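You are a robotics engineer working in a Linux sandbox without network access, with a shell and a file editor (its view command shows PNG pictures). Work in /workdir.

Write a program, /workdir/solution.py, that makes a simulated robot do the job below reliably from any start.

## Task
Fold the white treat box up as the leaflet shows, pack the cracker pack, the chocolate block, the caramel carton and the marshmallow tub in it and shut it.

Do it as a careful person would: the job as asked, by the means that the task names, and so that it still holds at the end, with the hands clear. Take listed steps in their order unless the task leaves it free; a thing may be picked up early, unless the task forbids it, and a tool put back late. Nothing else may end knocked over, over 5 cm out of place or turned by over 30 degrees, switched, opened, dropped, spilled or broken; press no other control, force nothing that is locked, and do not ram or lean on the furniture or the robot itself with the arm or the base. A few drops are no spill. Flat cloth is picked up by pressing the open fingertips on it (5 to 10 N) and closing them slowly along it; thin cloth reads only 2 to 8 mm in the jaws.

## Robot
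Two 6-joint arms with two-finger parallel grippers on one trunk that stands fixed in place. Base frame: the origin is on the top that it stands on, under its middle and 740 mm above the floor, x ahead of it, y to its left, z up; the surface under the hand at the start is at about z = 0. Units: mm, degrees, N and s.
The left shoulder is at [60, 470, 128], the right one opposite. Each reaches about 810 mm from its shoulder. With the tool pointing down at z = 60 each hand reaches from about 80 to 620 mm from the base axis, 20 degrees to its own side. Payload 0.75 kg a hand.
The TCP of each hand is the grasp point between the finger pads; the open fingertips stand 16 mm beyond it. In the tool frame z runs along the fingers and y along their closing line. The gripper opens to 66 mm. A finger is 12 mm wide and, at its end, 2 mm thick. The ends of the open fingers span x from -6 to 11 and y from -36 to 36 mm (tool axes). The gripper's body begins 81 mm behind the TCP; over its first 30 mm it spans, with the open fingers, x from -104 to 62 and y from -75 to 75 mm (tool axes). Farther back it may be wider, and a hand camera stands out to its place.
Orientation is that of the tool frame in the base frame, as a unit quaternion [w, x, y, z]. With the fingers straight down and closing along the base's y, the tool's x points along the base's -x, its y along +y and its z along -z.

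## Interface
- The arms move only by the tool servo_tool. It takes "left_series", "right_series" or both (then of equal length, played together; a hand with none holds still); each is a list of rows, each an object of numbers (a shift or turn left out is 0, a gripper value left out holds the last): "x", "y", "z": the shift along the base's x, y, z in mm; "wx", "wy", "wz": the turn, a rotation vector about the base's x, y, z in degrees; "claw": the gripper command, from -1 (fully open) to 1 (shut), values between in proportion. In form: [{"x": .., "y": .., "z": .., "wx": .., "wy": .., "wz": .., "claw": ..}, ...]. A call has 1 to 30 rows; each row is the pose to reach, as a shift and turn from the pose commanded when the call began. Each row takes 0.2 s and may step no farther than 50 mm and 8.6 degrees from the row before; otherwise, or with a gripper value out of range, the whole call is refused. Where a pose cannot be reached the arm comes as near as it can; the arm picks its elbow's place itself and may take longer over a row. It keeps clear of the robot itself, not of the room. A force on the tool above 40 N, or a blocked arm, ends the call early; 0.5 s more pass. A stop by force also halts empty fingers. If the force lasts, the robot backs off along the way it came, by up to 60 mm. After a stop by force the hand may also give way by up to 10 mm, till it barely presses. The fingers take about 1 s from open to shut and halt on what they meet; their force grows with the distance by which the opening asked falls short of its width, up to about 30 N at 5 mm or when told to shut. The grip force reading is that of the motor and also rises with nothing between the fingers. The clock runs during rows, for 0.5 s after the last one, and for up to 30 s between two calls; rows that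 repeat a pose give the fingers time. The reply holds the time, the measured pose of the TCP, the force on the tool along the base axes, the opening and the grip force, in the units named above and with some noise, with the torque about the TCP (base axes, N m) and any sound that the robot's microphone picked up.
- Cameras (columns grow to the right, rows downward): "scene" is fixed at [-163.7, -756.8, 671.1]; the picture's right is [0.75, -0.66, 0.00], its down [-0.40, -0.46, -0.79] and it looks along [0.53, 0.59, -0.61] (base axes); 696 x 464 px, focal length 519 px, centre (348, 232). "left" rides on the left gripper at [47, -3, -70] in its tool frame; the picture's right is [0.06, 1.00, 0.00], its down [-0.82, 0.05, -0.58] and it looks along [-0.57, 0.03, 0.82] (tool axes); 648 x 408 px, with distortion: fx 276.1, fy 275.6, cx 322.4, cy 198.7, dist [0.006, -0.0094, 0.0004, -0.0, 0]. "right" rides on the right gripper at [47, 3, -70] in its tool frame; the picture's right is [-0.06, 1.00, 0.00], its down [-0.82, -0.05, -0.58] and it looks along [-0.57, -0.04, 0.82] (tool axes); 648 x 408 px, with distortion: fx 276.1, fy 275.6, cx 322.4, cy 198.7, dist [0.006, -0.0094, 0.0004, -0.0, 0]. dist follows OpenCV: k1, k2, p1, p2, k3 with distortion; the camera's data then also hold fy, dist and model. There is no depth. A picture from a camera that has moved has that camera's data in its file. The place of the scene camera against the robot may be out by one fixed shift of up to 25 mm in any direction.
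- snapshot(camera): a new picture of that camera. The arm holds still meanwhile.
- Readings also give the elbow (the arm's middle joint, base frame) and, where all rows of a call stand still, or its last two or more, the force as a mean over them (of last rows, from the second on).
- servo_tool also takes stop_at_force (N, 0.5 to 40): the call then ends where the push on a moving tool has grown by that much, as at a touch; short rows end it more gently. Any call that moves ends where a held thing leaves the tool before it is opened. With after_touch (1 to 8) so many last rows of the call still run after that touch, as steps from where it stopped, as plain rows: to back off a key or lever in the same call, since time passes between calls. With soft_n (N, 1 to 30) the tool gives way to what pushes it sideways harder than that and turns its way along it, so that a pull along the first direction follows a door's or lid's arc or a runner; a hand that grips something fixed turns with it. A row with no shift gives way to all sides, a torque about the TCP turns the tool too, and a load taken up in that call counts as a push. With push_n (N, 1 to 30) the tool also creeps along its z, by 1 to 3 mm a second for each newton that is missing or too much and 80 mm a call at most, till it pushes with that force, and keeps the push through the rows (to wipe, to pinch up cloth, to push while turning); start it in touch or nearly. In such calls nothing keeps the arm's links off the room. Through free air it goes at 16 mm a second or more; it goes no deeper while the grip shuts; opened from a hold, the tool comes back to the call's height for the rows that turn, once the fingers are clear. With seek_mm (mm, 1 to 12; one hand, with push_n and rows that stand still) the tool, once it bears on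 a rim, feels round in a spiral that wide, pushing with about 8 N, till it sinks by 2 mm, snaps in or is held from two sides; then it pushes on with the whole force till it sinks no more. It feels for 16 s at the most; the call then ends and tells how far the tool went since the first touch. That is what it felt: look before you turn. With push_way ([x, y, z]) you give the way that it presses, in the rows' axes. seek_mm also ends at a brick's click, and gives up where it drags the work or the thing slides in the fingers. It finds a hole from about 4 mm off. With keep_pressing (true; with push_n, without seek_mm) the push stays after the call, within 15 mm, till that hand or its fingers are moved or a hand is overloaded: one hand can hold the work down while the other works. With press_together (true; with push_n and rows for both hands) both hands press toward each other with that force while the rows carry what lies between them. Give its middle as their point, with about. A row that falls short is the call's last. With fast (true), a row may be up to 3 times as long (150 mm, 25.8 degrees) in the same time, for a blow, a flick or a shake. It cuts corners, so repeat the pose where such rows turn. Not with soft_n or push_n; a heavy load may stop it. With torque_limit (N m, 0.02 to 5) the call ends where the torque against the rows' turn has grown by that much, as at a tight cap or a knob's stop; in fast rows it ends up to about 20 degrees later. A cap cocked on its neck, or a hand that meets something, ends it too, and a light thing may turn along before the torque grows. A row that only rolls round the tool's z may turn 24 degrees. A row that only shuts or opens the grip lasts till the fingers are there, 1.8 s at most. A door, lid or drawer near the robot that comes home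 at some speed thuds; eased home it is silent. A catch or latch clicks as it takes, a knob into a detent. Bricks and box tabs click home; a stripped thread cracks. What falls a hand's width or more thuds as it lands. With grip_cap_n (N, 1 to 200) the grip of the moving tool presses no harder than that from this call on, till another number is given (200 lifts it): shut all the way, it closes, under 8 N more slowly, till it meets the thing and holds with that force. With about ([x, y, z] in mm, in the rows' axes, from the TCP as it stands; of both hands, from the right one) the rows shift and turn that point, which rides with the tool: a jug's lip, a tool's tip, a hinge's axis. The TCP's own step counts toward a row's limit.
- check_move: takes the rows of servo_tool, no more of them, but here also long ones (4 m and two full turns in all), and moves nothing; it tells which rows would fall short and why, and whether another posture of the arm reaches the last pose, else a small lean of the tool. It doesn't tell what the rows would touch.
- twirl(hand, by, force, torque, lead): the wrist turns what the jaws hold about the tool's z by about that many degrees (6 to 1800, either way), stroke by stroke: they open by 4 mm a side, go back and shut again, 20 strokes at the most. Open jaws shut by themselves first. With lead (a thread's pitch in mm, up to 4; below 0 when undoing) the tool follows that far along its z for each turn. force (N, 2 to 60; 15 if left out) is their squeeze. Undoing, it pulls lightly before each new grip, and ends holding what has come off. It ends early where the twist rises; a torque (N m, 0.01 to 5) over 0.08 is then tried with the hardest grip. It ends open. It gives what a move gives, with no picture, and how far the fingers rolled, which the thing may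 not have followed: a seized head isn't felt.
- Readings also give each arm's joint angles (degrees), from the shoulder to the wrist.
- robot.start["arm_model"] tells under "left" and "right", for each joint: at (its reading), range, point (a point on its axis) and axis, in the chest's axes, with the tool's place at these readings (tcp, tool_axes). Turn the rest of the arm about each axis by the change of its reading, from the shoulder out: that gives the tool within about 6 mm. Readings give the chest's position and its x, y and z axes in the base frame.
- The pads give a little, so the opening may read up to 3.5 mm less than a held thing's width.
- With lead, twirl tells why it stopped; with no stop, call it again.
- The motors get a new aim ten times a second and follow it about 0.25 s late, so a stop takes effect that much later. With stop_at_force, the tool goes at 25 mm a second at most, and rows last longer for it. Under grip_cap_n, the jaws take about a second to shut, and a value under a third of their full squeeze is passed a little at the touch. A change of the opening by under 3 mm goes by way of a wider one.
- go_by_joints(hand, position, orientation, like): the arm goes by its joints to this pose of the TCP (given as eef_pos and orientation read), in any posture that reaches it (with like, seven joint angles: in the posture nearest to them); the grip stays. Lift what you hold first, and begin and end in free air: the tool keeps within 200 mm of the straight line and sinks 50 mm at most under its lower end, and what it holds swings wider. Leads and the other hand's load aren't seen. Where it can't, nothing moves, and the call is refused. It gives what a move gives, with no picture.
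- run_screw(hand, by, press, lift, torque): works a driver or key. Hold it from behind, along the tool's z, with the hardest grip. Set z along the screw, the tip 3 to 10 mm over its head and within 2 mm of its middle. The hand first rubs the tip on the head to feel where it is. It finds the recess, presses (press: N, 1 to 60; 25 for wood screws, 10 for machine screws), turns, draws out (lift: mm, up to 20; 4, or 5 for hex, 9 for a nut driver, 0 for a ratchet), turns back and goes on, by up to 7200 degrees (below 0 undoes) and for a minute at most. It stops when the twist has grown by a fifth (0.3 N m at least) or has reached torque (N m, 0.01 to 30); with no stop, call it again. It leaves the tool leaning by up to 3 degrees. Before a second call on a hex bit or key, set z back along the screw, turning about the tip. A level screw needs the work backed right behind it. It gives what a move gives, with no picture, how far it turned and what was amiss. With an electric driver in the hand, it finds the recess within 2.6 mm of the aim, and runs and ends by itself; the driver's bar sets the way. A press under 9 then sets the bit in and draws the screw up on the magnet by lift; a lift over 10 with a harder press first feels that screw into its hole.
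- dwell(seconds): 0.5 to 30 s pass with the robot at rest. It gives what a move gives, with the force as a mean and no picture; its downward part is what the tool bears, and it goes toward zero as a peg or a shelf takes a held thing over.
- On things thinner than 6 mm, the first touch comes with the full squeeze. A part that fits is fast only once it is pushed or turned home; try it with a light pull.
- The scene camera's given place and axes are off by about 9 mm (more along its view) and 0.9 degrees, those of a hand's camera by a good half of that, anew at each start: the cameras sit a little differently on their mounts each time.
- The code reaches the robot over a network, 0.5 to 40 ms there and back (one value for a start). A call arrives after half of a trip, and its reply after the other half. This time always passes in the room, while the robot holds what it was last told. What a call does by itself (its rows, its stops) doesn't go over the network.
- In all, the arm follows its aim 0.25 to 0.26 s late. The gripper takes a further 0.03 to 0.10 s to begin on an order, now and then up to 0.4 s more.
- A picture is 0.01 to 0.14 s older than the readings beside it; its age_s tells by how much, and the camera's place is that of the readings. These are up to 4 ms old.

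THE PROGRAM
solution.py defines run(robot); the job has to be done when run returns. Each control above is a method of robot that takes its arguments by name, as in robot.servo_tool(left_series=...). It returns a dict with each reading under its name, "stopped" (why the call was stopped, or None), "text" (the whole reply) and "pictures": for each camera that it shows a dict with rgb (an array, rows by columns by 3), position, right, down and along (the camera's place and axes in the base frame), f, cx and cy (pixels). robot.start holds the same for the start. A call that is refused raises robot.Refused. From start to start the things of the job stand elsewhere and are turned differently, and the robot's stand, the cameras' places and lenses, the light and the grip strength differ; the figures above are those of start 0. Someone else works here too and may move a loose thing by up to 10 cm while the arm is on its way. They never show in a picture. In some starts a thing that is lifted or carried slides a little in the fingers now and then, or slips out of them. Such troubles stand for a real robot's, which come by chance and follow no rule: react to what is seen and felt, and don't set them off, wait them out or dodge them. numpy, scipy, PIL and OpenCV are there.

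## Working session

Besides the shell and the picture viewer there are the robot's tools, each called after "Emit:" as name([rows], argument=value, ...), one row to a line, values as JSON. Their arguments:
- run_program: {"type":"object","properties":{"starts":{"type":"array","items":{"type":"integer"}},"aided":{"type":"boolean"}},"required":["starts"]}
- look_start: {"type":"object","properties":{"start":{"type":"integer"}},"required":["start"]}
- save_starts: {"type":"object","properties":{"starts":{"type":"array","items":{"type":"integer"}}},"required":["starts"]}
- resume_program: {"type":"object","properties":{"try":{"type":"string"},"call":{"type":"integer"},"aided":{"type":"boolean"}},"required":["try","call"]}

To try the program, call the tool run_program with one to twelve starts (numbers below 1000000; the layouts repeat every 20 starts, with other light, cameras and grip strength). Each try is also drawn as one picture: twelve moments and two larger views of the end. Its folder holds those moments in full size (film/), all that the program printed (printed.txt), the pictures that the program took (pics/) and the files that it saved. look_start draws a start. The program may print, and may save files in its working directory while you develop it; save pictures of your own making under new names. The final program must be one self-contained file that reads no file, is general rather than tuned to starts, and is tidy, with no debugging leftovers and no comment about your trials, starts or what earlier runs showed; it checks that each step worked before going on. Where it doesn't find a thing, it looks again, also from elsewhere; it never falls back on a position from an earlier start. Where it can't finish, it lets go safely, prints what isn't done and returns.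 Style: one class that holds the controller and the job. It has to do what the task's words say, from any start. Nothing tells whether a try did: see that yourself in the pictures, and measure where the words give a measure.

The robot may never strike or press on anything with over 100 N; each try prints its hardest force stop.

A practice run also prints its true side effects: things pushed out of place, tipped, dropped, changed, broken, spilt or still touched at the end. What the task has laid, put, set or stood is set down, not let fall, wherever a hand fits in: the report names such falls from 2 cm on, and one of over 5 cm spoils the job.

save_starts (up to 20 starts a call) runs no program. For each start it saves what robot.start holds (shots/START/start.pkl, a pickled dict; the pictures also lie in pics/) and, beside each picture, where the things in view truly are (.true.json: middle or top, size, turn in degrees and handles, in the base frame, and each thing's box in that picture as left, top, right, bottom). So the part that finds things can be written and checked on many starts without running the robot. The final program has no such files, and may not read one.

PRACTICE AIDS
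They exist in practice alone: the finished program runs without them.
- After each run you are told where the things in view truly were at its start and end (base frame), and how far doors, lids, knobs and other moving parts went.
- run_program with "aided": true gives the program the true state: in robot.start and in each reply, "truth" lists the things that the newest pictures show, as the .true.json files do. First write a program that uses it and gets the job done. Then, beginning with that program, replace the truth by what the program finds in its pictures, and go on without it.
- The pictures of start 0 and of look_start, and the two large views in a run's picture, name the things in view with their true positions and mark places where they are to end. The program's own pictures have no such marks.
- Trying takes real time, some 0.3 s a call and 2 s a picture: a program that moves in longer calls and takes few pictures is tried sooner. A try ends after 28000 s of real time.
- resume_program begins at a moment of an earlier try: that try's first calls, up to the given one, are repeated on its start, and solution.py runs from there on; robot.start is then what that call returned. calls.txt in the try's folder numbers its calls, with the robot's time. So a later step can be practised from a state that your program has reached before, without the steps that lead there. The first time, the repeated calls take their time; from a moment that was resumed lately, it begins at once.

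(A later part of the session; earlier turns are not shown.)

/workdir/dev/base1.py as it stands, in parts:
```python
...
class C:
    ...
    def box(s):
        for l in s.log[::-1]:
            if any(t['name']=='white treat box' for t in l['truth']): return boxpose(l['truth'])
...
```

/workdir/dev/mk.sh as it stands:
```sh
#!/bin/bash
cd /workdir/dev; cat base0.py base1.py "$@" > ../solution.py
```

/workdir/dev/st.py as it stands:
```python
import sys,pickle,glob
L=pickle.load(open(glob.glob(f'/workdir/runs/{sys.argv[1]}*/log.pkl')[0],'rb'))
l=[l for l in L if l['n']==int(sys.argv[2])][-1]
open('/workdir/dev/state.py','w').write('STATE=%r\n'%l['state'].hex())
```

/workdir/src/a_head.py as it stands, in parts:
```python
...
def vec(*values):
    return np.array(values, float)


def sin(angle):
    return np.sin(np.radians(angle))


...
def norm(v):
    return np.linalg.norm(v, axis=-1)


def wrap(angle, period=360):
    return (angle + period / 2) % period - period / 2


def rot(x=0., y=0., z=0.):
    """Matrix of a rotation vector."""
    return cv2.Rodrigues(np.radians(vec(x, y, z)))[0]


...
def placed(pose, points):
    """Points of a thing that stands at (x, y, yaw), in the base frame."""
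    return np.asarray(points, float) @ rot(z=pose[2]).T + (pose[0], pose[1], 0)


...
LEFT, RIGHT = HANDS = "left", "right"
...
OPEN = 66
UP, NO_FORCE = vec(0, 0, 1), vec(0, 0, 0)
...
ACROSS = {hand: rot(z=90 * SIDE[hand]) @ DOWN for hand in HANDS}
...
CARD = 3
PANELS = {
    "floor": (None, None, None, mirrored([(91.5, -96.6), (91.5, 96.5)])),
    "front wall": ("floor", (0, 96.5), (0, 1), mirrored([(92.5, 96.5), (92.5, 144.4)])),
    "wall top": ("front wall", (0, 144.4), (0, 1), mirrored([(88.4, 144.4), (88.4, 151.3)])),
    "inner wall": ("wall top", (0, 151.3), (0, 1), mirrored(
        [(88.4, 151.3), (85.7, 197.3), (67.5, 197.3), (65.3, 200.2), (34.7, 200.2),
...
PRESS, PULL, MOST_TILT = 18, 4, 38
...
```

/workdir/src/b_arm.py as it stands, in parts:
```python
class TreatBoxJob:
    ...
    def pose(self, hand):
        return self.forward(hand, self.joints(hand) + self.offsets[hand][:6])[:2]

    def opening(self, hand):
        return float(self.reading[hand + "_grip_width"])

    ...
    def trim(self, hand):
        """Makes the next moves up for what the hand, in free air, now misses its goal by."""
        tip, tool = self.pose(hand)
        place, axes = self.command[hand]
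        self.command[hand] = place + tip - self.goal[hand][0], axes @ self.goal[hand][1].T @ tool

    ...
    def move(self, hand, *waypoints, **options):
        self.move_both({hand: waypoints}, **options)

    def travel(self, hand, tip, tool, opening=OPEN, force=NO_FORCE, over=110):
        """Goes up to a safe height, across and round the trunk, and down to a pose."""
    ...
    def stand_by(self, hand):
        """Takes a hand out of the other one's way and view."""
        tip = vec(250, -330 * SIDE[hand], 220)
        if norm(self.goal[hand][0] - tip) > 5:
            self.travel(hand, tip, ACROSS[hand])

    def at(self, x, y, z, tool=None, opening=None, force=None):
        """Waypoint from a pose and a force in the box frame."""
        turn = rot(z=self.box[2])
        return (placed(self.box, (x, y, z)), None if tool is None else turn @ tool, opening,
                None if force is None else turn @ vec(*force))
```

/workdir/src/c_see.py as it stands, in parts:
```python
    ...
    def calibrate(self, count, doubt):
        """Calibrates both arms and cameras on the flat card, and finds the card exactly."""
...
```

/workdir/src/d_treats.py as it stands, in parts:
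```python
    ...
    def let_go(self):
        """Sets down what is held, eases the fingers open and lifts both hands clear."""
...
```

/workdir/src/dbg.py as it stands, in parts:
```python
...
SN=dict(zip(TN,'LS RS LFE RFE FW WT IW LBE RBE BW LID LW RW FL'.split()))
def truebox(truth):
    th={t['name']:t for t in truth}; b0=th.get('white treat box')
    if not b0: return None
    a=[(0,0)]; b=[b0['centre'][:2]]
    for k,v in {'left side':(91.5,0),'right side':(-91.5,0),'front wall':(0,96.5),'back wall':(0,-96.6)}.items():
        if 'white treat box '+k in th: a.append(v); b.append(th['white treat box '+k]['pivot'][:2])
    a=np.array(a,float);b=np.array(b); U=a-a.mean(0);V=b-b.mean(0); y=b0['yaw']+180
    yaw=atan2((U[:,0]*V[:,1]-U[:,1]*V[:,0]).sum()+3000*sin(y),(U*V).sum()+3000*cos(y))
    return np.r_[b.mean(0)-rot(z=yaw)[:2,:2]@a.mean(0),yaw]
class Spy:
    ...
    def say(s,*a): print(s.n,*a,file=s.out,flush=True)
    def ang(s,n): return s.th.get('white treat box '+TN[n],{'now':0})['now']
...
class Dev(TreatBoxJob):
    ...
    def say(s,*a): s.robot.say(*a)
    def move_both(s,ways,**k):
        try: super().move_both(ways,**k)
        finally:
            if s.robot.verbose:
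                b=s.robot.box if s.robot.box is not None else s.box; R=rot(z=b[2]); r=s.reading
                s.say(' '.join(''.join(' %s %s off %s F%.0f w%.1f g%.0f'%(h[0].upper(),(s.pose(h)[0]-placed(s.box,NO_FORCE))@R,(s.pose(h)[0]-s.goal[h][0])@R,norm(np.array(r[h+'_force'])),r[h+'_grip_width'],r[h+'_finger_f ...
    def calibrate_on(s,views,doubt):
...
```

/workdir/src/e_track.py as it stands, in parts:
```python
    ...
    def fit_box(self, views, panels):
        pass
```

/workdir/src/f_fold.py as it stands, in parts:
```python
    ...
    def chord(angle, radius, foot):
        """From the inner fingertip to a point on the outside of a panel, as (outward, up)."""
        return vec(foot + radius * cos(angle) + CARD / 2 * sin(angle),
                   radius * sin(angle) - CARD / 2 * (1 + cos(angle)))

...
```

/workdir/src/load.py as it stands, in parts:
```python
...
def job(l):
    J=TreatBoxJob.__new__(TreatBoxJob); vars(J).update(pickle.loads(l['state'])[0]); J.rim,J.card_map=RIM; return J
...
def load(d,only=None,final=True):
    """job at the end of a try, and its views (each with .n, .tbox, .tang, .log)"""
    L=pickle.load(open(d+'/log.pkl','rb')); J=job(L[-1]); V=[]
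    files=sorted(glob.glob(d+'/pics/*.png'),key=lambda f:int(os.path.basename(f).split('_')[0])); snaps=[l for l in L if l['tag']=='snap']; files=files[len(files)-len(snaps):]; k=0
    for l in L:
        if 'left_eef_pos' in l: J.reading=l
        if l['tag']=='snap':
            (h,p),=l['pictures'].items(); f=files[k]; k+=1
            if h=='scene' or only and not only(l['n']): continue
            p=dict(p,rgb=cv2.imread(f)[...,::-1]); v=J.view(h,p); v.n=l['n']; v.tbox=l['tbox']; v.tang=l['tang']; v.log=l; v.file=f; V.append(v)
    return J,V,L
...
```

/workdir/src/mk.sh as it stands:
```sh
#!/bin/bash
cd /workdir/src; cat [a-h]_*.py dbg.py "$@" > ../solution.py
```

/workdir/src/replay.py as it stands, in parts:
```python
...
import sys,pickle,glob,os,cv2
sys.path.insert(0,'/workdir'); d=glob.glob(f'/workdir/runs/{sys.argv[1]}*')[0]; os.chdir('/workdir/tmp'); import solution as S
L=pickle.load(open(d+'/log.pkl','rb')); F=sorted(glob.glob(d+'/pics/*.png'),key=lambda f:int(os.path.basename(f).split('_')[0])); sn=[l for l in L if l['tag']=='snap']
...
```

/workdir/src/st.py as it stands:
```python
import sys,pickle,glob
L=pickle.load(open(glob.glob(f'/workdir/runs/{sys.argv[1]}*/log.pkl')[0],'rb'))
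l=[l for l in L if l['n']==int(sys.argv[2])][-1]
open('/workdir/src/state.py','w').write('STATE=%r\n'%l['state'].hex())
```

Emit:
run_program(starts=[201,203,204], aided=true)

```text
start 201: the program ran to its end; ended at 427 s after 249 calls; force stops 0; side effects: none; picture: runs/051_start201/film.png
truly, at the start (base frame, mm): white treat box middle [153.0, -191.0, 2.0], turned 170.0 degrees; cracker pack middle [220.0, 80.0, 15.0], turned -123.0 degrees; chocolate block middle [247.0, 212.0, 10.0], turned 99.0 degrees; caramel carton middle [362.0, 268.0, 15.0], turned -88.0 degrees; marshmallow tub middle [360.0, -4.0, 18.0], turned -44.0 degrees; white treat box left front ear middle [288.0, -90.0, 2.0], turned to -0.0 degrees (shut 90.0, open 0.0); box leaflet middle [532.0, -169.0, 133.0], turned -89.0 degrees; white treat box left side middle [267.0, -211.0, 2.0], turned to 0.0 degrees (shut 90.0, open 0.0); white treat box front wall middle [174.0, -72.0, 2.0], turned to -0.0 degrees (shut 90.0, open 0.0); top shoot middle [410.0, 427.0, 29.0], turned -90.0 degrees; white treat box wall top middle [179.0, -45.0, 2.0], turned to -0.0 degrees (shut 90.0, open 0.0); white treat box inner wall middle [184.0, -18.0, 2.0], turned to 0.0 degrees (shut 90.0, open 0.0); coconut collar middle [300.0, 390.0, 15.0], turned -90.0 degrees; small coconut middle [410.0, 479.0, 21.0], turned -90.0 degrees; white treat box left back ear middle [246.0, -329.0, 2.0], turned to 0.0 degrees (shut 90.0, open 0.0); large trunk ring middle [325.0, 495.0, 8.0], turned -90.0 degrees
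truly, at the end (base frame, mm): white treat box middle [244.0, -68.0, 2.0], turned 171.0 degrees; cracker pack middle [43.0, 264.0, 15.0], turned -124.0 degrees; white treat box inside top [244.0, -70.0, 3.0], turned 171.0 degrees; chocolate block middle [506.0, 308.0, 10.0], turned 99.0 degrees; caramel carton middle [362.0, 268.0, 15.0], turned -88.0 degrees; marshmallow tub middle [511.0, 174.0, 18.0], turned -72.0 degrees; white treat box front wall middle [263.0, 51.0, 2.0], turned to 0.0 degrees (shut 90.0, open 0.0); white treat box wall top middle [267.0, 78.0, 2.0], turned to 0.0 degrees (shut 90.0, open 0.0); white treat box left side middle [359.0, -86.0, 2.0], turned to 0.4 degrees (shut 90.0, open 0.0); white treat box inner wall middle [271.0, 105.0, 2.0], turned to 0.0 degrees (shut 90.0, open 0.0); white treat box right side middle [130.0, -51.0, 2.0], turned to 0.3 degrees (shut 90.0, open 0.0); white treat box left front ear middle [377.0, 35.0, 2.0], turned to 0.1 degrees (shut 90.0, open 0.0); white treat box right front ear middle [149.0, 70.0, 2.0], turned to 0.2 degrees (shut 90.0, open 0.0); white treat box back wall middle [226.0, -188.0, 2.0], turned to 0.0 degrees (shut 90.0, open 0.0); white treat box left back ear middle [340.0, -205.0, 2.0], turned to 0.3 degrees (shut 90.0, open 0.0); white treat box right back ear middle [112.0, -170.0, 2.0], turned to 0.3 degrees (shut 90.0, open 0.0)
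truly, parts that move: white treat box left front ear turns from 90 (shut) to 0 (open) degrees: -0 at the start, -0 to 0.2 on the way, 0.1 at the end; white treat box left side turns from 90 (shut) to 0 (open) degrees: 0 at the start, 0 to 0.4 on the way, 0.4 at the end; white treat box front wall turns from 90 (shut) to 0 (open) degrees: -0 at the start, -0 to -0 on the way, 0 at the end; white treat box wall top turns from 90 (shut) to 0 (open) degrees: -0 at the start, -0 to -0 on the way, 0 at the end; white treat box inner wall turns from 90 (shut) to 0 (open) degrees: 0 at the start, 0 to 0 on the way, 0 at the end; white treat box left back ear turns from 90 (shut) to 0 (open) degrees: 0 at the start, 0 to 0.3 on the way, 0.3 at the end; white treat box left lid wing turns from 90 (shut) to 0 (open) degrees: 0 at the start, 0 to 0 on the way, 0 at the end; white treat box back wall turns from 90 (shut) to 0 (open) degrees: -0 at the start, -0 to 0.1 on the way, 0 at the end

start 203: the program ran to its end; ended at 421 s after 253 calls; force stops 8, the hardest at 40 N; side effects: none; picture: runs/051_start203/film.png
truly, at the start (base frame, mm): white treat box middle [247.0, -321.0, 2.0], turned 168.0 degrees; cracker pack middle [125.0, -3.0, 15.0], turned 34.0 degrees; white treat box inside top [246.0, -323.0, 3.0], turned 168.0 degrees; chocolate block middle [401.0, 74.0, 10.0], turned -84.0 degrees; caramel carton middle [72.0, 103.0, 15.0], turned 107.0 degrees; marshmallow tub middle [228.0, 22.0, 18.0], turned -22.0 degrees; small coconut middle [410.0, 431.0, 21.0], turned -90.0 degrees; small coconut middle [410.0, 379.0, 21.0], turned -90.0 degrees; large trunk ring middle [325.0, 480.0, 8.0], turned -90.0 degrees; coconut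 holder middle [410.0, 405.0, 7.0], turned -90.0 degrees; white treat box left side middle [360.0, -345.0, 2.0], turned to 0.0 degrees (shut 90.0, open 0.0); box leaflet middle [530.0, -341.0, 133.0], turned -93.0 degrees; large trunk ring middle [325.0, 395.0, 8.0], turned -90.0 degrees; palm leaflet middle [547.0, 620.0, 133.0], turned -90.0 degrees; top shoot middle [410.0, 327.0, 29.0], turned -90.0 degrees; white treat box left front ear middle [384.0, -225.0, 2.0], turned to -0.0 degrees (shut 90.0, open 0.0)
truly, at the end (base frame, mm): white treat box middle [265.0, -213.0, 2.0], turned 170.0 degrees; cracker pack middle [506.0, 173.0, 15.0], turned 123.0 degrees; white treat box inside top [265.0, -215.0, 3.0], turned 170.0 degrees; chocolate block middle [591.0, 341.0, 10.0], turned -54.0 degrees; caramel carton middle [520.0, 283.0, 15.0], turned 107.0 degrees; marshmallow tub middle [51.0, 266.0, 18.0], turned -22.0 degrees; white treat box front wall middle [286.0, -94.0, 2.0], turned to 0.0 degrees (shut 90.0, open 0.0); white treat box wall top middle [290.0, -67.0, 2.0], turned to 0.0 degrees (shut 90.0, open 0.0); white treat box right side middle [151.0, -194.0, 2.0], turned to 0.3 degrees (shut 90.0, open 0.0); white treat box inner wall middle [295.0, -41.0, 2.0], turned to -0.0 degrees (shut 90.0, open 0.0); white treat box left side middle [379.0, -233.0, 2.0], turned to 0.3 degrees (shut 90.0, open 0.0); white treat box right front ear middle [172.0, -73.0, 2.0], turned to 0.0 degrees (shut 90.0, open 0.0); white treat box left front ear middle [400.0, -112.0, 2.0], turned to 0.1 degrees (shut 90.0, open 0.0); white treat box back wall middle [245.0, -332.0, 2.0], turned to -0.0 degrees (shut 90.0, open 0.0); white treat box right back ear middle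 [131.0, -312.0, 2.0], turned to 0.4 degrees (shut 90.0, open 0.0); white treat box left back ear middle [359.0, -351.0, 2.0], turned to 0.4 degrees (shut 90.0, open 0.0)
truly, parts that move: white treat box left side turns from 90 (shut) to 0 (open) degrees: 0 at the start, 0 to 0.3 on the way, 0.3 at the end; white treat box left front ear turns from 90 (shut) to 0 (open) degrees: -0 at the start, -0 to 0.1 on the way, 0.1 at the end; white treat box back wall turns from 90 (shut) to 0 (open) degrees: -0 at the start, -0 to 0.1 on the way, -0 at the end; white treat box right side turns from 90 (shut) to 0 (open) degrees: 0 at the start, 0 to 0.3 on the way, 0.3 at the end; white treat box front wall turns from 90 (shut) to 0 (open) degrees: -0 at the start, -0 to 0.1 on the way, 0 at the end; white treat box right back ear turns from 90 (shut) to 0 (open) degrees: 0 at the start, 0 to 0.4 on the way, 0.4 at the end; white treat box right front ear turns from 90 (shut) to 0 (open) degrees: -0 at the start, -0 to -0 on the way, 0 at the end; white treat box wall top turns from 90 (shut) to 0 (open) degrees: -0 at the start, -0 to -0 on the way, 0 at the end

start 204: the program ran to its end; ended at 858 s after 464 calls; force stops 4, the hardest at 40 N; side effects: none; picture: runs/051_start204/film.png
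truly, at the start (base frame, mm): white treat box middle [192.0, -269.0, 2.0], turned 177.0 degrees; cracker pack middle [263.0, 56.0, 15.0], turned -35.0 degrees; white treat box inside top [192.0, -271.0, 3.0], turned 177.0 degrees; chocolate block middle [392.0, -145.0, 10.0], turned -94.0 degrees; caramel carton middle [376.0, 75.0, 15.0], turned -71.0 degrees; marshmallow tub middle [463.0, 136.0, 18.0], turned 96.0 degrees; white treat box left side middle [307.0, -275.0, 2.0], turned to 0.0 degrees (shut 90.0, open 0.0); white treat box left front ear middle [314.0, -153.0, 2.0], turned to -0.0 degrees (shut 90.0, open 0.0); white treat box inner wall middle [201.0, -95.0, 2.0], turned to 0.0 degrees (shut 90.0, open 0.0); white treat box left back ear middle [301.0, -395.0, 2.0], turned to 0.0 degrees (shut 90.0, open 0.0); white treat box wall top middle [200.0, -121.0, 2.0], turned to -0.0 degrees (shut 90.0, open 0.0); coconut collar middle [350.0, 290.0, 15.0], turned -90.0 degrees; white treat box front wall middle [198.0, -149.0, 2.0], turned to -0.0 degrees (shut 90.0, open 0.0); white treat box back wall middle [186.0, -390.0, 2.0], turned to -0.0 degrees (shut 90.0, open 0.0); box leaflet middle [595.0, -262.0, 133.0], turned -92.0 degrees; palm crown middle [230.0, 290.0, 13.0], turned -90.0 degrees
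truly, at the end (base frame, mm): white treat box middle [203.0, -70.0, 2.0], turned 180.0 degrees; cracker pack middle [102.0, 220.0, 15.0], turned -35.0 degrees; white treat box inside top [203.0, -71.0, 3.0], turned 180.0 degrees; chocolate block middle [115.0, 303.0, 10.0], turned -62.0 degrees; marshmallow tub middle [570.0, 255.0, 18.0], turned 96.0 degrees; white treat box left side middle [298.0, -70.0, 25.0], turned to 81.6 degrees (shut 90.0, open 0.0); white treat box left back ear middle [297.0, -191.0, 25.0], turned to -1.3 degrees (shut 90.0, open 0.0); white treat box left front ear middle [299.0, 52.0, 25.0], turned to -1.2 degrees (shut 90.0, open 0.0); white treat box front wall middle [204.0, 51.0, 2.0], turned to 0.2 degrees (shut 90.0, open 0.0); white treat box back wall middle [202.0, -190.0, 2.0], turned to 0.0 degrees (shut 90.0, open 0.0); white treat box wall top middle [204.0, 78.0, 2.0], turned to -0.1 degrees (shut 90.0, open 0.0); white treat box inner wall middle [204.0, 105.0, 2.0], turned to -0.1 degrees (shut 90.0, open 0.0); palm crown middle [230.0, 290.0, 13.0], turned -90.0 degrees; white treat box right side middle [87.0, -69.0, 2.0], turned to 0.4 degrees (shut 90.0, open 0.0); medium trunk ring middle [290.0, 395.0, 8.0], turned -90.0 degrees; coconut collar middle [350.0, 290.0, 15.0], turned -90.0 degrees
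truly, parts that move: white treat box left side turns from 90 (shut) to 0 (open) degrees: 0 at the start, 0 to 143 on the way, 81.6 at the end; white treat box left front ear turns from 90 (shut) to 0 (open) degrees: -0 at the start, -13 to 0.4 on the way, -1.2 at the end; white treat box inner wall turns from 90 (shut) to 0 (open) degrees: 0 at the start, -0.1 to 0 on the way, -0.1 at the end; white treat box left back ear turns from 90 (shut) to 0 (open) degrees: 0 at the start, -13.2 to 0.8 on the way, -1.3 at the end; white treat box wall top turns from 90 (shut) to 0 (open) degrees: -0 at the start, -0.1 to -0 on the way, -0.1 at the end; white treat box front wall turns from 90 (shut) to 0 (open) degrees: -0 at the start, -0 to 0.4 on the way, 0.2 at the end; white treat box back wall turns from 90 (shut) to 0 (open) degrees: -0 at the start, -0 to 0.2 on the way, 0 at the end; white treat box right side turns from 90 (shut) to 0 (open) degrees: 0 at the start, 0 to 0.4 on the way, 0.4 at the end
```

```bash
cd /workdir; cat runs/051*/out.txt | cut -c1-420
```

```text
53 cal True [8, 8] box [ 148.9 -190.4  -10.1] shift [-4.1  0.2  0.2] res 0.37
0 # finding flat card  survey
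53 # finding treats  survey
90 # setting marshmallow tub  carry l[357.  -6.]>[512. 170.]
109 # setting cracker pack  carry l[217.  81.]>[ 44. 266.]
128 # setting caramel carton 
133 # setting chocolate block  carry l[251. 186.]>[512. 278.]
159 # sliding card to  | slide | slide | slide | slide | slide | slide | slide | slide
249 FAILED
53 cal True [8, 8] box [ 246.9 -322.1  -11.9] shift [ 0.3 -0.7 -0.2] res 0.43
0 # finding flat card  survey
53 # finding treats  survey
87 # setting marshmallow tub  carry l[230.  22.]>[ 56. 266.]
104 # setting cracker pack  carry l[128.  -3.]>[512. 170.]
121 # setting caramel carton  carry l[ 76. 104.]>[524. 278.]
146 # setting chocolate block  carry l[405.  72.]>[596. 338.]
174 ! stopped in row 4 (right hand):  at 40 N   
185 ! stopped in row 3 (right hand):  at 40 N   
196 ! stopped in row 4 (right hand):  at 40 N   
207 ! stopped in row 5 (right hand):  at 40 N   
218 ! stopped in row 7 (right hand):  at 40 N   
229 ! stopped in row 6 (right hand):  at 40 N   
240 ! stopped in row 5 (right hand):  at 40 N   
251 ! stopped in row 4 (right hand):  at 40 N   
163 # sliding card to  | !174 stopped in row 4 (right hand): the force on the to | !185 stopped in row 3 (right hand): the force on the to | !196 stopped in row 4 (right hand): the force on the to | !207 stopped in row 5 (right hand): the force on the to | !218 stopped in row 7 (right hand): the force on the to | !229 stopped in row 6 (right hand): the force on the to | !240 stopped in row 5 (right hand): the force o
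253 FAILED
53 cal True [7, 8] box [ 194.5 -269.    -3. ] shift [ 2.7  0.3 -0.1] res 0.22
0 # finding flat card  survey
53 # finding treats  survey
88 # setting marshmallow tub  carry l[465. 135.]>[572. 254.]
108 # setting cracker pack  carry l[265.  55.]>[104. 218.]
129 # setting caramel carton  carry l[378.  74.]>[ 32. 290.]
150 # setting chocolate block  carry r[ 394. -145.]>[116.  74.] carry l[117.  74.]>[116. 302.]
195 ! stopped in row 4 (right hand):  at 40 N   
206 ! stopped in row 13 (right hand):  at 40 N (the read  
217 ! stopped in row 7 (right hand):  at 40 N   
265 cal True [7, 7] box [252.5 -84.3  -1.8] shift [2.5 0.4 0. ] res 0.30
185 # sliding card to  | !195 stopped in row 4 (right hand): the force on the to | !206 stopped in row 13 (right hand): the force on the t | !217 stopped in row 7 (right hand): the force on the to | slide |
427 ! stopped in row 6 (right hand):  at 40 N   LS=100
265 # raising far side  | slide | | | |LS=14 |LS=28 slide | |LS=66 |LS=69 |LS=72 | |LS=80 slide | !427 stopped in row 6 (right hand): the force on the to |LS=80 slide | slide |
464 FAILED
```

```bash
cd /workdir/src; cat > show.py <<'E'
# show.py TRY from to [hands] [angles...]
from load import *
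exec(open('dbg.py').read().split('def truebox')[0])
d=glob.glob(f'/workdir/runs/{sys.argv[1]}*')[0]; L=pickle.load(open(d+'/log.pkl','rb')); H=[h for h in HANDS if h[0] in sys.argv[4]]; old=None
for l in L:
    if int(sys.argv[2])<=l['n']<=int(sys.argv[3]) and l['tag']!='snap':
        J=job(l); J.reading=l; b=l['tbox']+J.shift if l['tbox'] is not None else J.box; b[2]=wrap(b[2]); R=rot(z=b[2]); o=str(l['n'])
        for h in H:
            p,T=J.pose(h); o+=' %s%s off%s t%.1f F%s w%.1f g%.0f'%(h[0].upper(),((p-placed(b,NO_FORCE))@R).round(1),((p-J.goal[h][0])@R).round().astype(int),np.degrees(np.arcsin(T[2,1])),np.round(l[h+'_force']).astype(int),l[h+'_grip_width'],l[h+'_finger_force'])
        if old is None or norm(b-old)>1.5: o+=' box%s'%b.round().astype(int); old=b
        print(' '.join(o.split()).replace('[ ','['),*['%s=%.0f'%(SN[n],a) for n,a in l['tang'].items() if SN[n] in sys.argv[5:]],'STOP'*bool(l.get('stopped')),l.get('heard') or '')
E
python3 show.py 051_start201 167 182 r; echo; python3 show.py 051_start203 172 176 r;  python3 show.py 051_start203 249 251 r; echo; python3 show.py 051_start204 283 400 r LS | awk '!/w6[56].[0-9] g0/ || /box/'
```

```text
168 R[0.6 59. 20.7] off[1 4 3] t0.1 F[2 5 3] w65.9 g0 box[149 -190 -10]  
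169 R[0.5 54.7 3.1] off[1 0 -3] t0.1 F[-1 -2 8] w65.9 g0  
170 R[5.3 56.5 3.6] off[-4 -4 -1] t0.4 F[-8 -14 15] w65.1 g0 box[232 -78 -9]  
171 R[7.2 56.6 4.9] off[-1 -2 0] t0.3 F[-4 -8 0] w65.9 g0  
172 R[8. 59.1 95.4] off[0 0 -5] t0.2 F[2 4 -2] w65.9 g0  
173 R[-36.7 -25.7 141.3] off[3 1 1] t-0.1 F[2 5 1] w65.9 g0  
175 R[70.1 -11.6 138.4] off[1 0 -2] t0.4 F[-2 -5 -4] w65.9 g0  
177 R[5.8 41.7 72.1] off[-1 1 -3] t0.2 F[-1 -3 -1] w65.9 g0  
179 R[4. 55.6 19.4] off[4 1 1] t0.1 F[1 3 2] w65.9 g0  
180 R[2.8 54.7 3.4] off[3 0 -3] t-0.1 F[2 5 9] w65.9 g0  
181 R[4. 51.3 3.5] off[-2 -3 -1] t0.3 F[-3 -2 15] w65.1 g0 box[236 -73 -9]  
182 R[4.5 52.7 5.9] off[0 0 1] t0.2 F[-4 -9 -2] w65.9 g0  

172 R[1.8 57. 17.8] off[2 2 0] t0.0 F[1 3 4] w66.0 g0 box[247 -322 -12]  
173 R[-0.1 54.1 3.1] off[0 -1 -3] t0.4 F[-1 0 13] w65.7 g0  
174 R[-0.6 54.7 3.3] off[0 0 0] t0.5 F[0 0 0] w66.0 g0 box[249 -310 -12] STOP 
175 R[-0.6 54.7 3.4] off[0 0 0] t0.5 F[-1 0 0] w66.0 g0  
176 R[-1.9 52.2 96.7] off[-1 -3 -3] t0.7 F[-1 -1 -3] w66.0 g0  
249 R[0.3 55.4 19.8] off[0 0 2] t-0.0 F[3 4 3] w66.0 g0 box[264 -220 -10]  
250 R[-1.1 53.2 3.6] off[-1 -2 -2] t0.2 F[0 0 9] w66.0 g0  
251 R[-0.8 53.5 3.6] off[0 0 0] t0.4 F[4 7 3] w66.0 g0 box[266 -214 -10] STOP 

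284 R[112.9 -1.7 13.1] off[2 -2 2] t3.7 F[4 4 2] w65.9 g0 box[245 -80 -1] LS=0  
286 R[111.7 -1.5 2.2] off[3 -3 0] t0.6 F[10 7 20] w54.8 g10 box[241 -81 -1] LS=3  
287 R[111.7 -1.7 7.5] off[2 -4 -1] t-12.4 F[8 5 20] w45.6 g0 box[238 -82 -1] LS=0  
288 R[105.5 -1. 16.2] off[1 -4 -3] t-37.3 F[6 4 18] w41.6 g0 LS=0  
289 R[122. -1.3 2.6] off[4 -4 0] t-0.3 F[-3 -7 9] w65.3 g0 box[237 -82 -1] LS=0  
299 R[110.6 -0.9 2.3] off[4 -2 0] t0.6 F[11 7 18] w57.0 g14 box[234 -82 -1] LS=3  
300 R[110. -0.8 7.7] off[2 -2 -1] t-12.0 F[8 6 18] w47.5 g0 box[232 -83 -1] LS=0  
301 R[104.3 -0.7 16.6] off[2 -2 -2] t-36.0 F[8 5 15] w44.3 g0 LS=0  
302 R[119.1 -0.3 3. ] off[4 -2 0] t-0.6 F[-2 -5 9] w65.6 g0 box[230 -83 -1] LS=0  
312 R[110.5 -1.6 2.3] off[5 -2 0] t0.7 F[11 8 18] w57.0 g13 box[228 -84 -1] LS=3  
313 R[112.4 -1.7 8. ] off[4 -3 -1] t-11.8 F[9 8 18] w51.3 g9 box[225 -84 -1] LS=17  
314 R[107.1 -1.8 16.6] off[4 -3 -2] t-36.0 F[8 5 18] w44.6 g0 LS=14  
315 R[121.4 -1.2 2.5] off[5 -3 0] t-0.1 F[1 -3 9] w65.3 g0 box[223 -85 -1] LS=14  
324 R[105.9 -1.2 1.3] off[0 -1 -1] t1.8 F[-3 -6 23] w65.9 g1 LS=14  
325 R[105.2 -1.5 1.5] off[-1 -2 -1] t1.9 F[4 1 25] w63.7 g13 LS=14  
326 R[102.8 -1.8 15.7] off[2 -2 -1] t-28.7 F[6 4 19] w52.1 g5 box[220 -85 -1] LS=53  
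327 R[108.6 -2.1 17.7] off[22 -3 10] t-39.6 F[8 1 38] w42.9 g13 box[214 -86 -1] LS=56  
328 R[123.7 -1. 2.7] off[3 -2 0] t-0.5 F[-2 -5 11] w64.5 g0 box[208 -86 -1] LS=28  
329 R[117.9 -1.8 59.8] off[-1 -3 -8] t0.5 F[1 1 -3] w64.8 g0 LS=28  
330 R[49.8 -60.1 135.7] off[-1 -1 -4] t0.1 F[-1 0 -1] w64.8 g0 LS=28  
332 R[159.4 -61.4 134.7] off[-1 -2 -5] t0.3 F[0 0 -1] w64.8 g0 LS=28  
334 R[105. 0.4 69.3] off[-1 -1 -6] t0.2 F[1 1 0] w64.8 g0 LS=28  
336 R[-0.8 56.5 17.5] off[-1 2 0] t0.1 F[1 4 3] w64.8 g0 LS=28  
337 R[-1.6 53.8 2.8] off[-2 -1 -3] t0.2 F[0 1 16] w64.8 g0 LS=28  
338 R[-1.1 54.1 2.9] off[-13 -1 -2] t0.5 F[-7 -6 18] w64.0 g0 box[217 -75 -2] LS=28  
339 R[8. 50.7 3.3] off[-2 -3 -2] t0.3 F[-3 -7 0] w64.8 g0 box[219 -73 -2] LS=28  
340 R[8.3 51.2 91.7] off[-1 -2 -8] t0.3 F[3 8 -1] w64.8 g0 LS=28  
341 R[33. -62.6 135.4] off[-2 0 -5] t0.2 F[2 7 3] w64.8 g0 LS=28  
343 R[143. -62.7 134.4] off[-2 -2 -6] t0.4 F[-2 -2 -2] w64.8 g0 LS=28  
345 R[86.9 -2.9 69.9] off[-2 -1 -5] t0.3 F[-1 -2 -1] w64.8 g0 LS=28  
347 R[108. 0.7 10.4] off[0 1 -2] t1.3 F[3 6 2] w64.8 g0 LS=28  
348 R[101.5 -1.2 1.7] off[-1 -1 0] t1.8 F[-1 -2 20] w64.8 g0 LS=28  
349 R[100.1 -1.3 1.5] off[-2 -1 -1] t2.1 F[3 -1 21] w62.1 g10 LS=28  
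350 R[94.5 -1.1 13.1] off[-1 -1 -1] t-22.6 F[6 6 18] w49.4 g4 LS=69  
351 R[80.7 -1. 7.5] off[3 -2 -1] t-38.4 F[1 0 25] w11.9 g3 LS=128  
352 R[108.6 -1.4 2.8] off[2 -3 0] t-0.1 F[-2 -5 9] w64.8 g0 box[215 -74 -2] LS=66  
362 R[77.2 -1.1 1.6] off[-3 -1 -1] t2.1 F[-1 -3 24] w59.7 g0 LS=66  
363 R[69.6 -1.3 5. ] off[-2 -1 0] t-5.1 F[2 5 20] w44.8 g9 LS=97  
364 R[63.2 -1.4 10.3] off[0 -1 0] t-23.5 F[2 7 18] w34.0 g4 LS=133  
375 R[72.8 -1.6 1.6] off[-5 -2 -1] t2.2 F[0 -2 24] w58.3 g1 LS=72  
376 R[68. -1.5 4.3] off[-2 -1 0] t-3.6 F[5 9 18] w48.9 g9 LS=95  
377 R[61.3 -1.3 10.1] off[-1 -1 0] t-21.8 F[2 4 18] w36.2 g5 LS=134  
378 R[79.3 -2. 2.7] off[0 -2 0] t0.0 F[2 2 12] w65.9 g0 box[214 -75 -1] LS=72  
388 R[70.9 -1.4 1.5] off[-4 -1 -1] t2.2 F[-1 -3 22] w58.1 g1 LS=74  
389 R[67.5 -1.2 4.3] off[-3 -1 0] t-2.9 F[3 5 19] w51.6 g4 LS=91  
390 R[60.2 -1.4 10.5] off[0 -1 1] t-21.3 F[0 0 18] w37.5 g4 LS=135  
391 R[76.7 -1.3 2.8] off[0 -2 0] t0.2 F[-3 -5 11] w65.9 g0 box[212 -76 -1] LS=74  
```

```bash
cd /workdir/src; python3 show.py 051_start204 401 404 r LS LFE;  python3 show.py 051_start204 424 428 r LS LFE; grep -v snap ../runs/027_start10/out.txt | head -6 | cut -c1-200
python3 st.py 051_start203 171; cat > x3.py <<'E'
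CHEAT=1
def experiment(j):
    j.fit_box([],()); h=RIGHT; T=ACROSS[h]; r=j.robot; p0=j.box.copy()
    for N,step in ((-1,10),(-1,5),(7,10),(7,5),(4,10),(12,4)):
        j.fit_box([],()); j.travel(h,*j.at(0,55,18,T)[:2],over=50); j.move(h,j.at(0,55,10),settle=3); j.trim(h)
        z=3 if N>0 else 15; j.move(h,j.at(0,55,z),j.at(0,55,z,force=-max(N,0)*UP),step=4); o='%s %s F0 %s'%(N,step,np.round(j.reading['right_force']))
        for dy in (70,0):
            j.box=p0+(0,dy,0)
            try: j.move(h,j.at(0,55,z),step=step,settle=0)
            except InterruptedError: o+=' STOP'; break
            o+=' | F%s off%s box%s'%(np.round(j.reading['right_force']),j.pose(h)[0]-j.goal[h][0],wrap(r.box+j.shift-j.box))
        j.say(o); j.let_go()
E
./mk.sh state.py x3.py
```

```text
401 R[71.5 -0.7 1.6] off[-2 -1 -1] t2.0 F[-3 -6 24] w60.5 g1 box[212 -76 -1] LS=74 LFE=-1  
402 R[65.1 -0.8 7.4] off[-1 -1 0] t-10.5 F[3 6 20] w48.1 g6 LS=112 LFE=-1  
403 R[64.7 -1.7 11.8] off[13 -2 6] t-17.9 F[0 -11 28] w20.8 g6 LS=143 LFE=-13  
404 R[87.1 -1.5 2.9] off[4 -3 0] t-0.2 F[4 2 15] w65.3 g0 box[203 -77 -1] LS=80 LFE=-0  
424 R[70.1 -2.2 1.7] off[0 -2 0] t1.9 F[-3 -6 21] w65.6 g0 box[214 -70 -1] LS=80 LFE=-0  
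425 R[65.5 -2.2 1.6] off[-4 -2 -1] t2.4 F[3 2 27] w57.5 g1 LS=80 LFE=-0  
426 R[61.5 -2.5 7.6] off[0 -2 0] t-10.9 F[3 6 18] w49.4 g7 LS=122 LFE=-0  
427 R[64.8 -2.5 12.2] off[0 0 0] t-17.9 F[2 0 1] w55.6 g0 LS=100 LFE=-1 STOP 
428 R[86.5 -3.5 13.7] off[3 -1 2] t-18.2 F[2 -1 2] w65.6 g0 box[194 -72 0] LS=80 LFE=-1  
90 R [55.6 19.6 14.2] off [ 9.5 -0.4 7.2] F[ 1 -2 29] w19.4 g7 | box [238, -81, 2] 179 t0 LS=149 LFE=-29 LBE=-29 
92 rest box [235, -83, 2] 180 t0 LS=85 LFE=-11 LBE=-11 
97 R [-50.4 38.5 15.2] off [-5.2 -1.2 8.2] F[ 2 1 34] w19.7 g9 | box [235, -83, 2] 180 t0 RS=151 RFE=-35 RBE=-36 
98 R [-50.2 38.5 14.4] off [-4.9 -1.1 7.4] F[-4 -9 33] w19.1 g7 | box [235, -83, 2] 180 t0 RFE=-42 RBE=-43 
100 rest box [235, -83, 2] 179 t0 RS=88 RFE=-23 RBE=-23 
106 ear box [237, -81, 1] 179 t0 LFE=19 
```

Emit:
resume_program(try="051_start203", call=171, aided=true)

```text
start 203: the program ran to its end; ended at 390 s after 41 calls; force stops 1, the hardest at 40 N; side effects: none; picture: runs/052_start203/film.png
truly, at the start (base frame, mm): white treat box middle [247.0, -321.0, 2.0], turned 168.0 degrees; cracker pack middle [125.0, -3.0, 15.0], turned 34.0 degrees; white treat box inside top [246.0, -323.0, 3.0], turned 168.0 degrees; chocolate block middle [401.0, 74.0, 10.0], turned -84.0 degrees; caramel carton middle [72.0, 103.0, 15.0], turned 107.0 degrees; marshmallow tub middle [228.0, 22.0, 18.0], turned -22.0 degrees; small coconut middle [410.0, 431.0, 21.0], turned -90.0 degrees; small coconut middle [410.0, 379.0, 21.0], turned -90.0 degrees; large trunk ring middle [325.0, 480.0, 8.0], turned -90.0 degrees; coconut holder middle [410.0, 405.0, 7.0], turned -90.0 degrees; white treat box left side middle [360.0, -345.0, 2.0], turned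 to 0.0 degrees (shut 90.0, open 0.0); box leaflet middle [530.0, -341.0, 133.0], turned -93.0 degrees; large trunk ring middle [325.0, 395.0, 8.0], turned -90.0 degrees; palm leaflet middle [547.0, 620.0, 133.0], turned -90.0 degrees; top shoot middle [410.0, 327.0, 29.0], turned -90.0 degrees; white treat box left front ear middle [384.0, -225.0, 2.0], turned to -0.0 degrees (shut 90.0, open 0.0)
truly, at the end (base frame, mm): white treat box middle [248.0, -311.0, 2.0], turned 171.0 degrees; cracker pack middle [506.0, 173.0, 15.0], turned 123.0 degrees; white treat box inside top [247.0, -313.0, 3.0], turned 171.0 degrees; chocolate block middle [591.0, 341.0, 10.0], turned -54.0 degrees; caramel carton middle [520.0, 283.0, 15.0], turned 107.0 degrees; marshmallow tub middle [51.0, 266.0, 18.0], turned -22.0 degrees; white treat box front wall middle [268.0, -192.0, 2.0], turned to 0.0 degrees (shut 90.0, open 0.0); white treat box wall top middle [272.0, -165.0, 2.0], turned to 0.0 degrees (shut 90.0, open 0.0); white treat box left side middle [362.0, -330.0, 2.0], turned to 0.3 degrees (shut 90.0, open 0.0); white treat box right side middle [134.0, -292.0, 2.0], turned to 0.4 degrees (shut 90.0, open 0.0); white treat box inner wall middle [277.0, -138.0, 2.0], turned to -0.0 degrees (shut 90.0, open 0.0); white treat box left front ear middle [382.0, -209.0, 2.0], turned to 0.1 degrees (shut 90.0, open 0.0); white treat box right front ear middle [154.0, -171.0, 2.0], turned to 0.1 degrees (shut 90.0, open 0.0); white treat box back wall middle [228.0, -430.0, 2.0], turned to -0.0 degrees (shut 90.0, open 0.0); white treat box left back ear middle [342.0, -449.0, 2.0], turned to 0.4 degrees (shut 90.0, open 0.0); white treat box right back ear middle [114.0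, -411.0, 2.0], turned to 0.0 degrees (shut 90.0, open 0.0)
truly, parts that move: white treat box left side turns from 90 (shut) to 0 (open) degrees: 0 at the start, 0 to 0.3 on the way, 0.3 at the end; white treat box left front ear turns from 90 (shut) to 0 (open) degrees: -0 at the start, -0 to 0.1 on the way, 0.1 at the end; white treat box back wall turns from 90 (shut) to 0 (open) degrees: -0 at the start, -0 to -0 on the way, -0 at the end; white treat box right side turns from 90 (shut) to 0 (open) degrees: 0 at the start, 0 to 0.4 on the way, 0.4 at the end; white treat box front wall turns from 90 (shut) to 0 (open) degrees: -0 at the start, -0 to 0.1 on the way, 0 at the end; white treat box right front ear turns from 90 (shut) to 0 (open) degrees: -0 at the start, -0 to 0.1 on the way, 0.1 at the end; white treat box wall top turns from 90 (shut) to 0 (open) degrees: -0 at the start, -0 to -0 on the way, 0 at the end; white treat box inner wall turns from 90 (shut) to 0 (open) degrees: 0 at the start, 0 to 0 on the way, -0 at the end
```

```bash
cd /workdir; cat runs/052*/out.txt | cut -c1-420
```

```text
176 -1 10 F0 [0. 0. 1.] | F[-6. -9. -1.] off[-2.2 -0.8  0. ] box[  0. -70.   0.] | F[ 7.  8. -2.] off[-1.1  1.4  1.8] box[0. 0. 0.]
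183 -1 5 F0 [ 3.  4. -1.] | F[-6. -8. -0.] off[ 0.  -0.6  0.4] box[  0. -70.   0.] | F[ 8.  7. -2.] off[1.8 1.6 2.5] box[0. 0. 0.]
189 ! stopped in row 3 (right hand):  at 40 N   
189 7 10 F0 [-0.  1.  1.] STOP
196 7 5 F0 [3. 1. 7.] | F[ -4. -15.  18.] off[ 4.9 -7.1  0.6] box[ 5.8 -9.2  0.9] | F[ 6. 10.  4.] off[0.  3.2 0.5] box[ 3.4 19.   1.5]
203 4 10 F0 [-0.  0. -2.] | F[-4. -8.  3.] off[ 0.8 -4.7  0.7] box[  4.2 -28.4   1.3] | F[ 7.  8. -4.] off[0.4 0.8 2.9] box[ 4.2 41.2  1.3]
210 12 4 F0 [ 1. -0. 13.] | F[ -5. -19.  27.] off[  4.6 -11.4   0.4] box[  6.2 -12.6   1.7] | F[ 5. 10.  8.] off[-3.4  4.5  0.3] box[ 0.4 12.4  2.2]
```

```bash
cd /workdir/src; cat > x3.py <<'E'
CHEAT=1
def experiment(j):
    j.note=''
    for h in HANDS: j.stand_by(h); j.trim(h)
    j.box=j.robot.box.copy(); j.calibrate(9,8); j.stand_by(LEFT); h=RIGHT; tool=ACROSS[h]; r=j.robot; L=47.8
    V=dict(cur=(68,-3.5,-.5,52,20,4),push=(74,-3.5,-.5,52,20,4),cap12=(74,-3.5,-.5,52,12,4),low12=(74,-3.5,-1.5,52,12,4),low20=(74,-3.5,-1.5,52,20,4),dir12=(74,-2,-1.9,56,12,4),dir20=(74,-2,-1.9,56,20,4),dirp0=(74,-2,-1.9,56,12,0),dir15=(74,-1.3,-1.2,56,12,4))
    res={k:'' for k in V}
    for name in ('far side','near side'):
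      crease,out=(vec(*p,z) for p,z in zip(PANELS[name][1:3],(3,0)))
      def at(tilt, span, inset, press=0., opening=OPEN, z=0., pull=0.):
            turn = rot(*(tilt * np.cross(out, UP)))
            return j.at(*(crease - inset * out + turn @ out * span / 2 + z * UP), turn @ tool, opening, -press * UP - pull * out)
      j.travel(h,*at(0,66,20,z=60)[:2])
      for k,(I,a0,a1,w1,cap,P) in V.items():
        j.fit_box([],()); inset=I-L; th0=r.ang(name)
        try:
            j.move(h,*(at(-4,OPEN,61-L,z=z) for z in (25,10)),step=20,settle=3); j.trim(h)
            j.move(h,*(at(-4,OPEN,i,p,z=1.6) for i,p in ((61-L,0),(61-L,3),(inset,3),(inset-(I-68)/2,PRESS))),step=3.5); inset-=(I-68)/2
            j.move(h,*(at(a0+f*(a1-a0),OPEN,inset,PRESS,66+f*(w1-66),max(0,-OPEN*sin(a0+f*(a1-a0))-CARD),np.interp(f,(.17,.67),(0,P))) for f in np.linspace(0,1,8)),settle=0,grip_cap_n=cap)
            w=j.opening(h); g=j.reading['right_finger_force']; foot,inset=w-L,inset-(OPEN-w)/2
            j.move(h,*(at(a,w,inset,PRESS,w-8,pull=P) for a in (1,3,5,7,9)),settle=0,slippery=True)
            a=abs(np.degrees(np.arcsin(j.pose(h)[1][2,1]))); w2=j.opening(h); th=r.ang(name)
            res[k]+=' | %.0f>%.0f w%.0f>%.0f g%.0f>%.0f seat %.1f'%(th0,th,w,w2,g,j.reading['right_finger_force'],j.chord(th,L,0)[1]-w2*sin(a))
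            j.move(h,at(0,OPEN,inset,PRESS/2),slippery=True,grip_cap_n=200); j.move(h,at(0,OPEN,inset,z=3),at(0,OPEN,inset-8,z=25),step=15)
        except InterruptedError as e: res[k]+=' | stop'; j.let_go()
      j.let_go()
    for k in V: j.say(k,res[k])
E
./mk.sh x3.py; python3 dry.py 10 | head
```

```text
10
10

dry done
```

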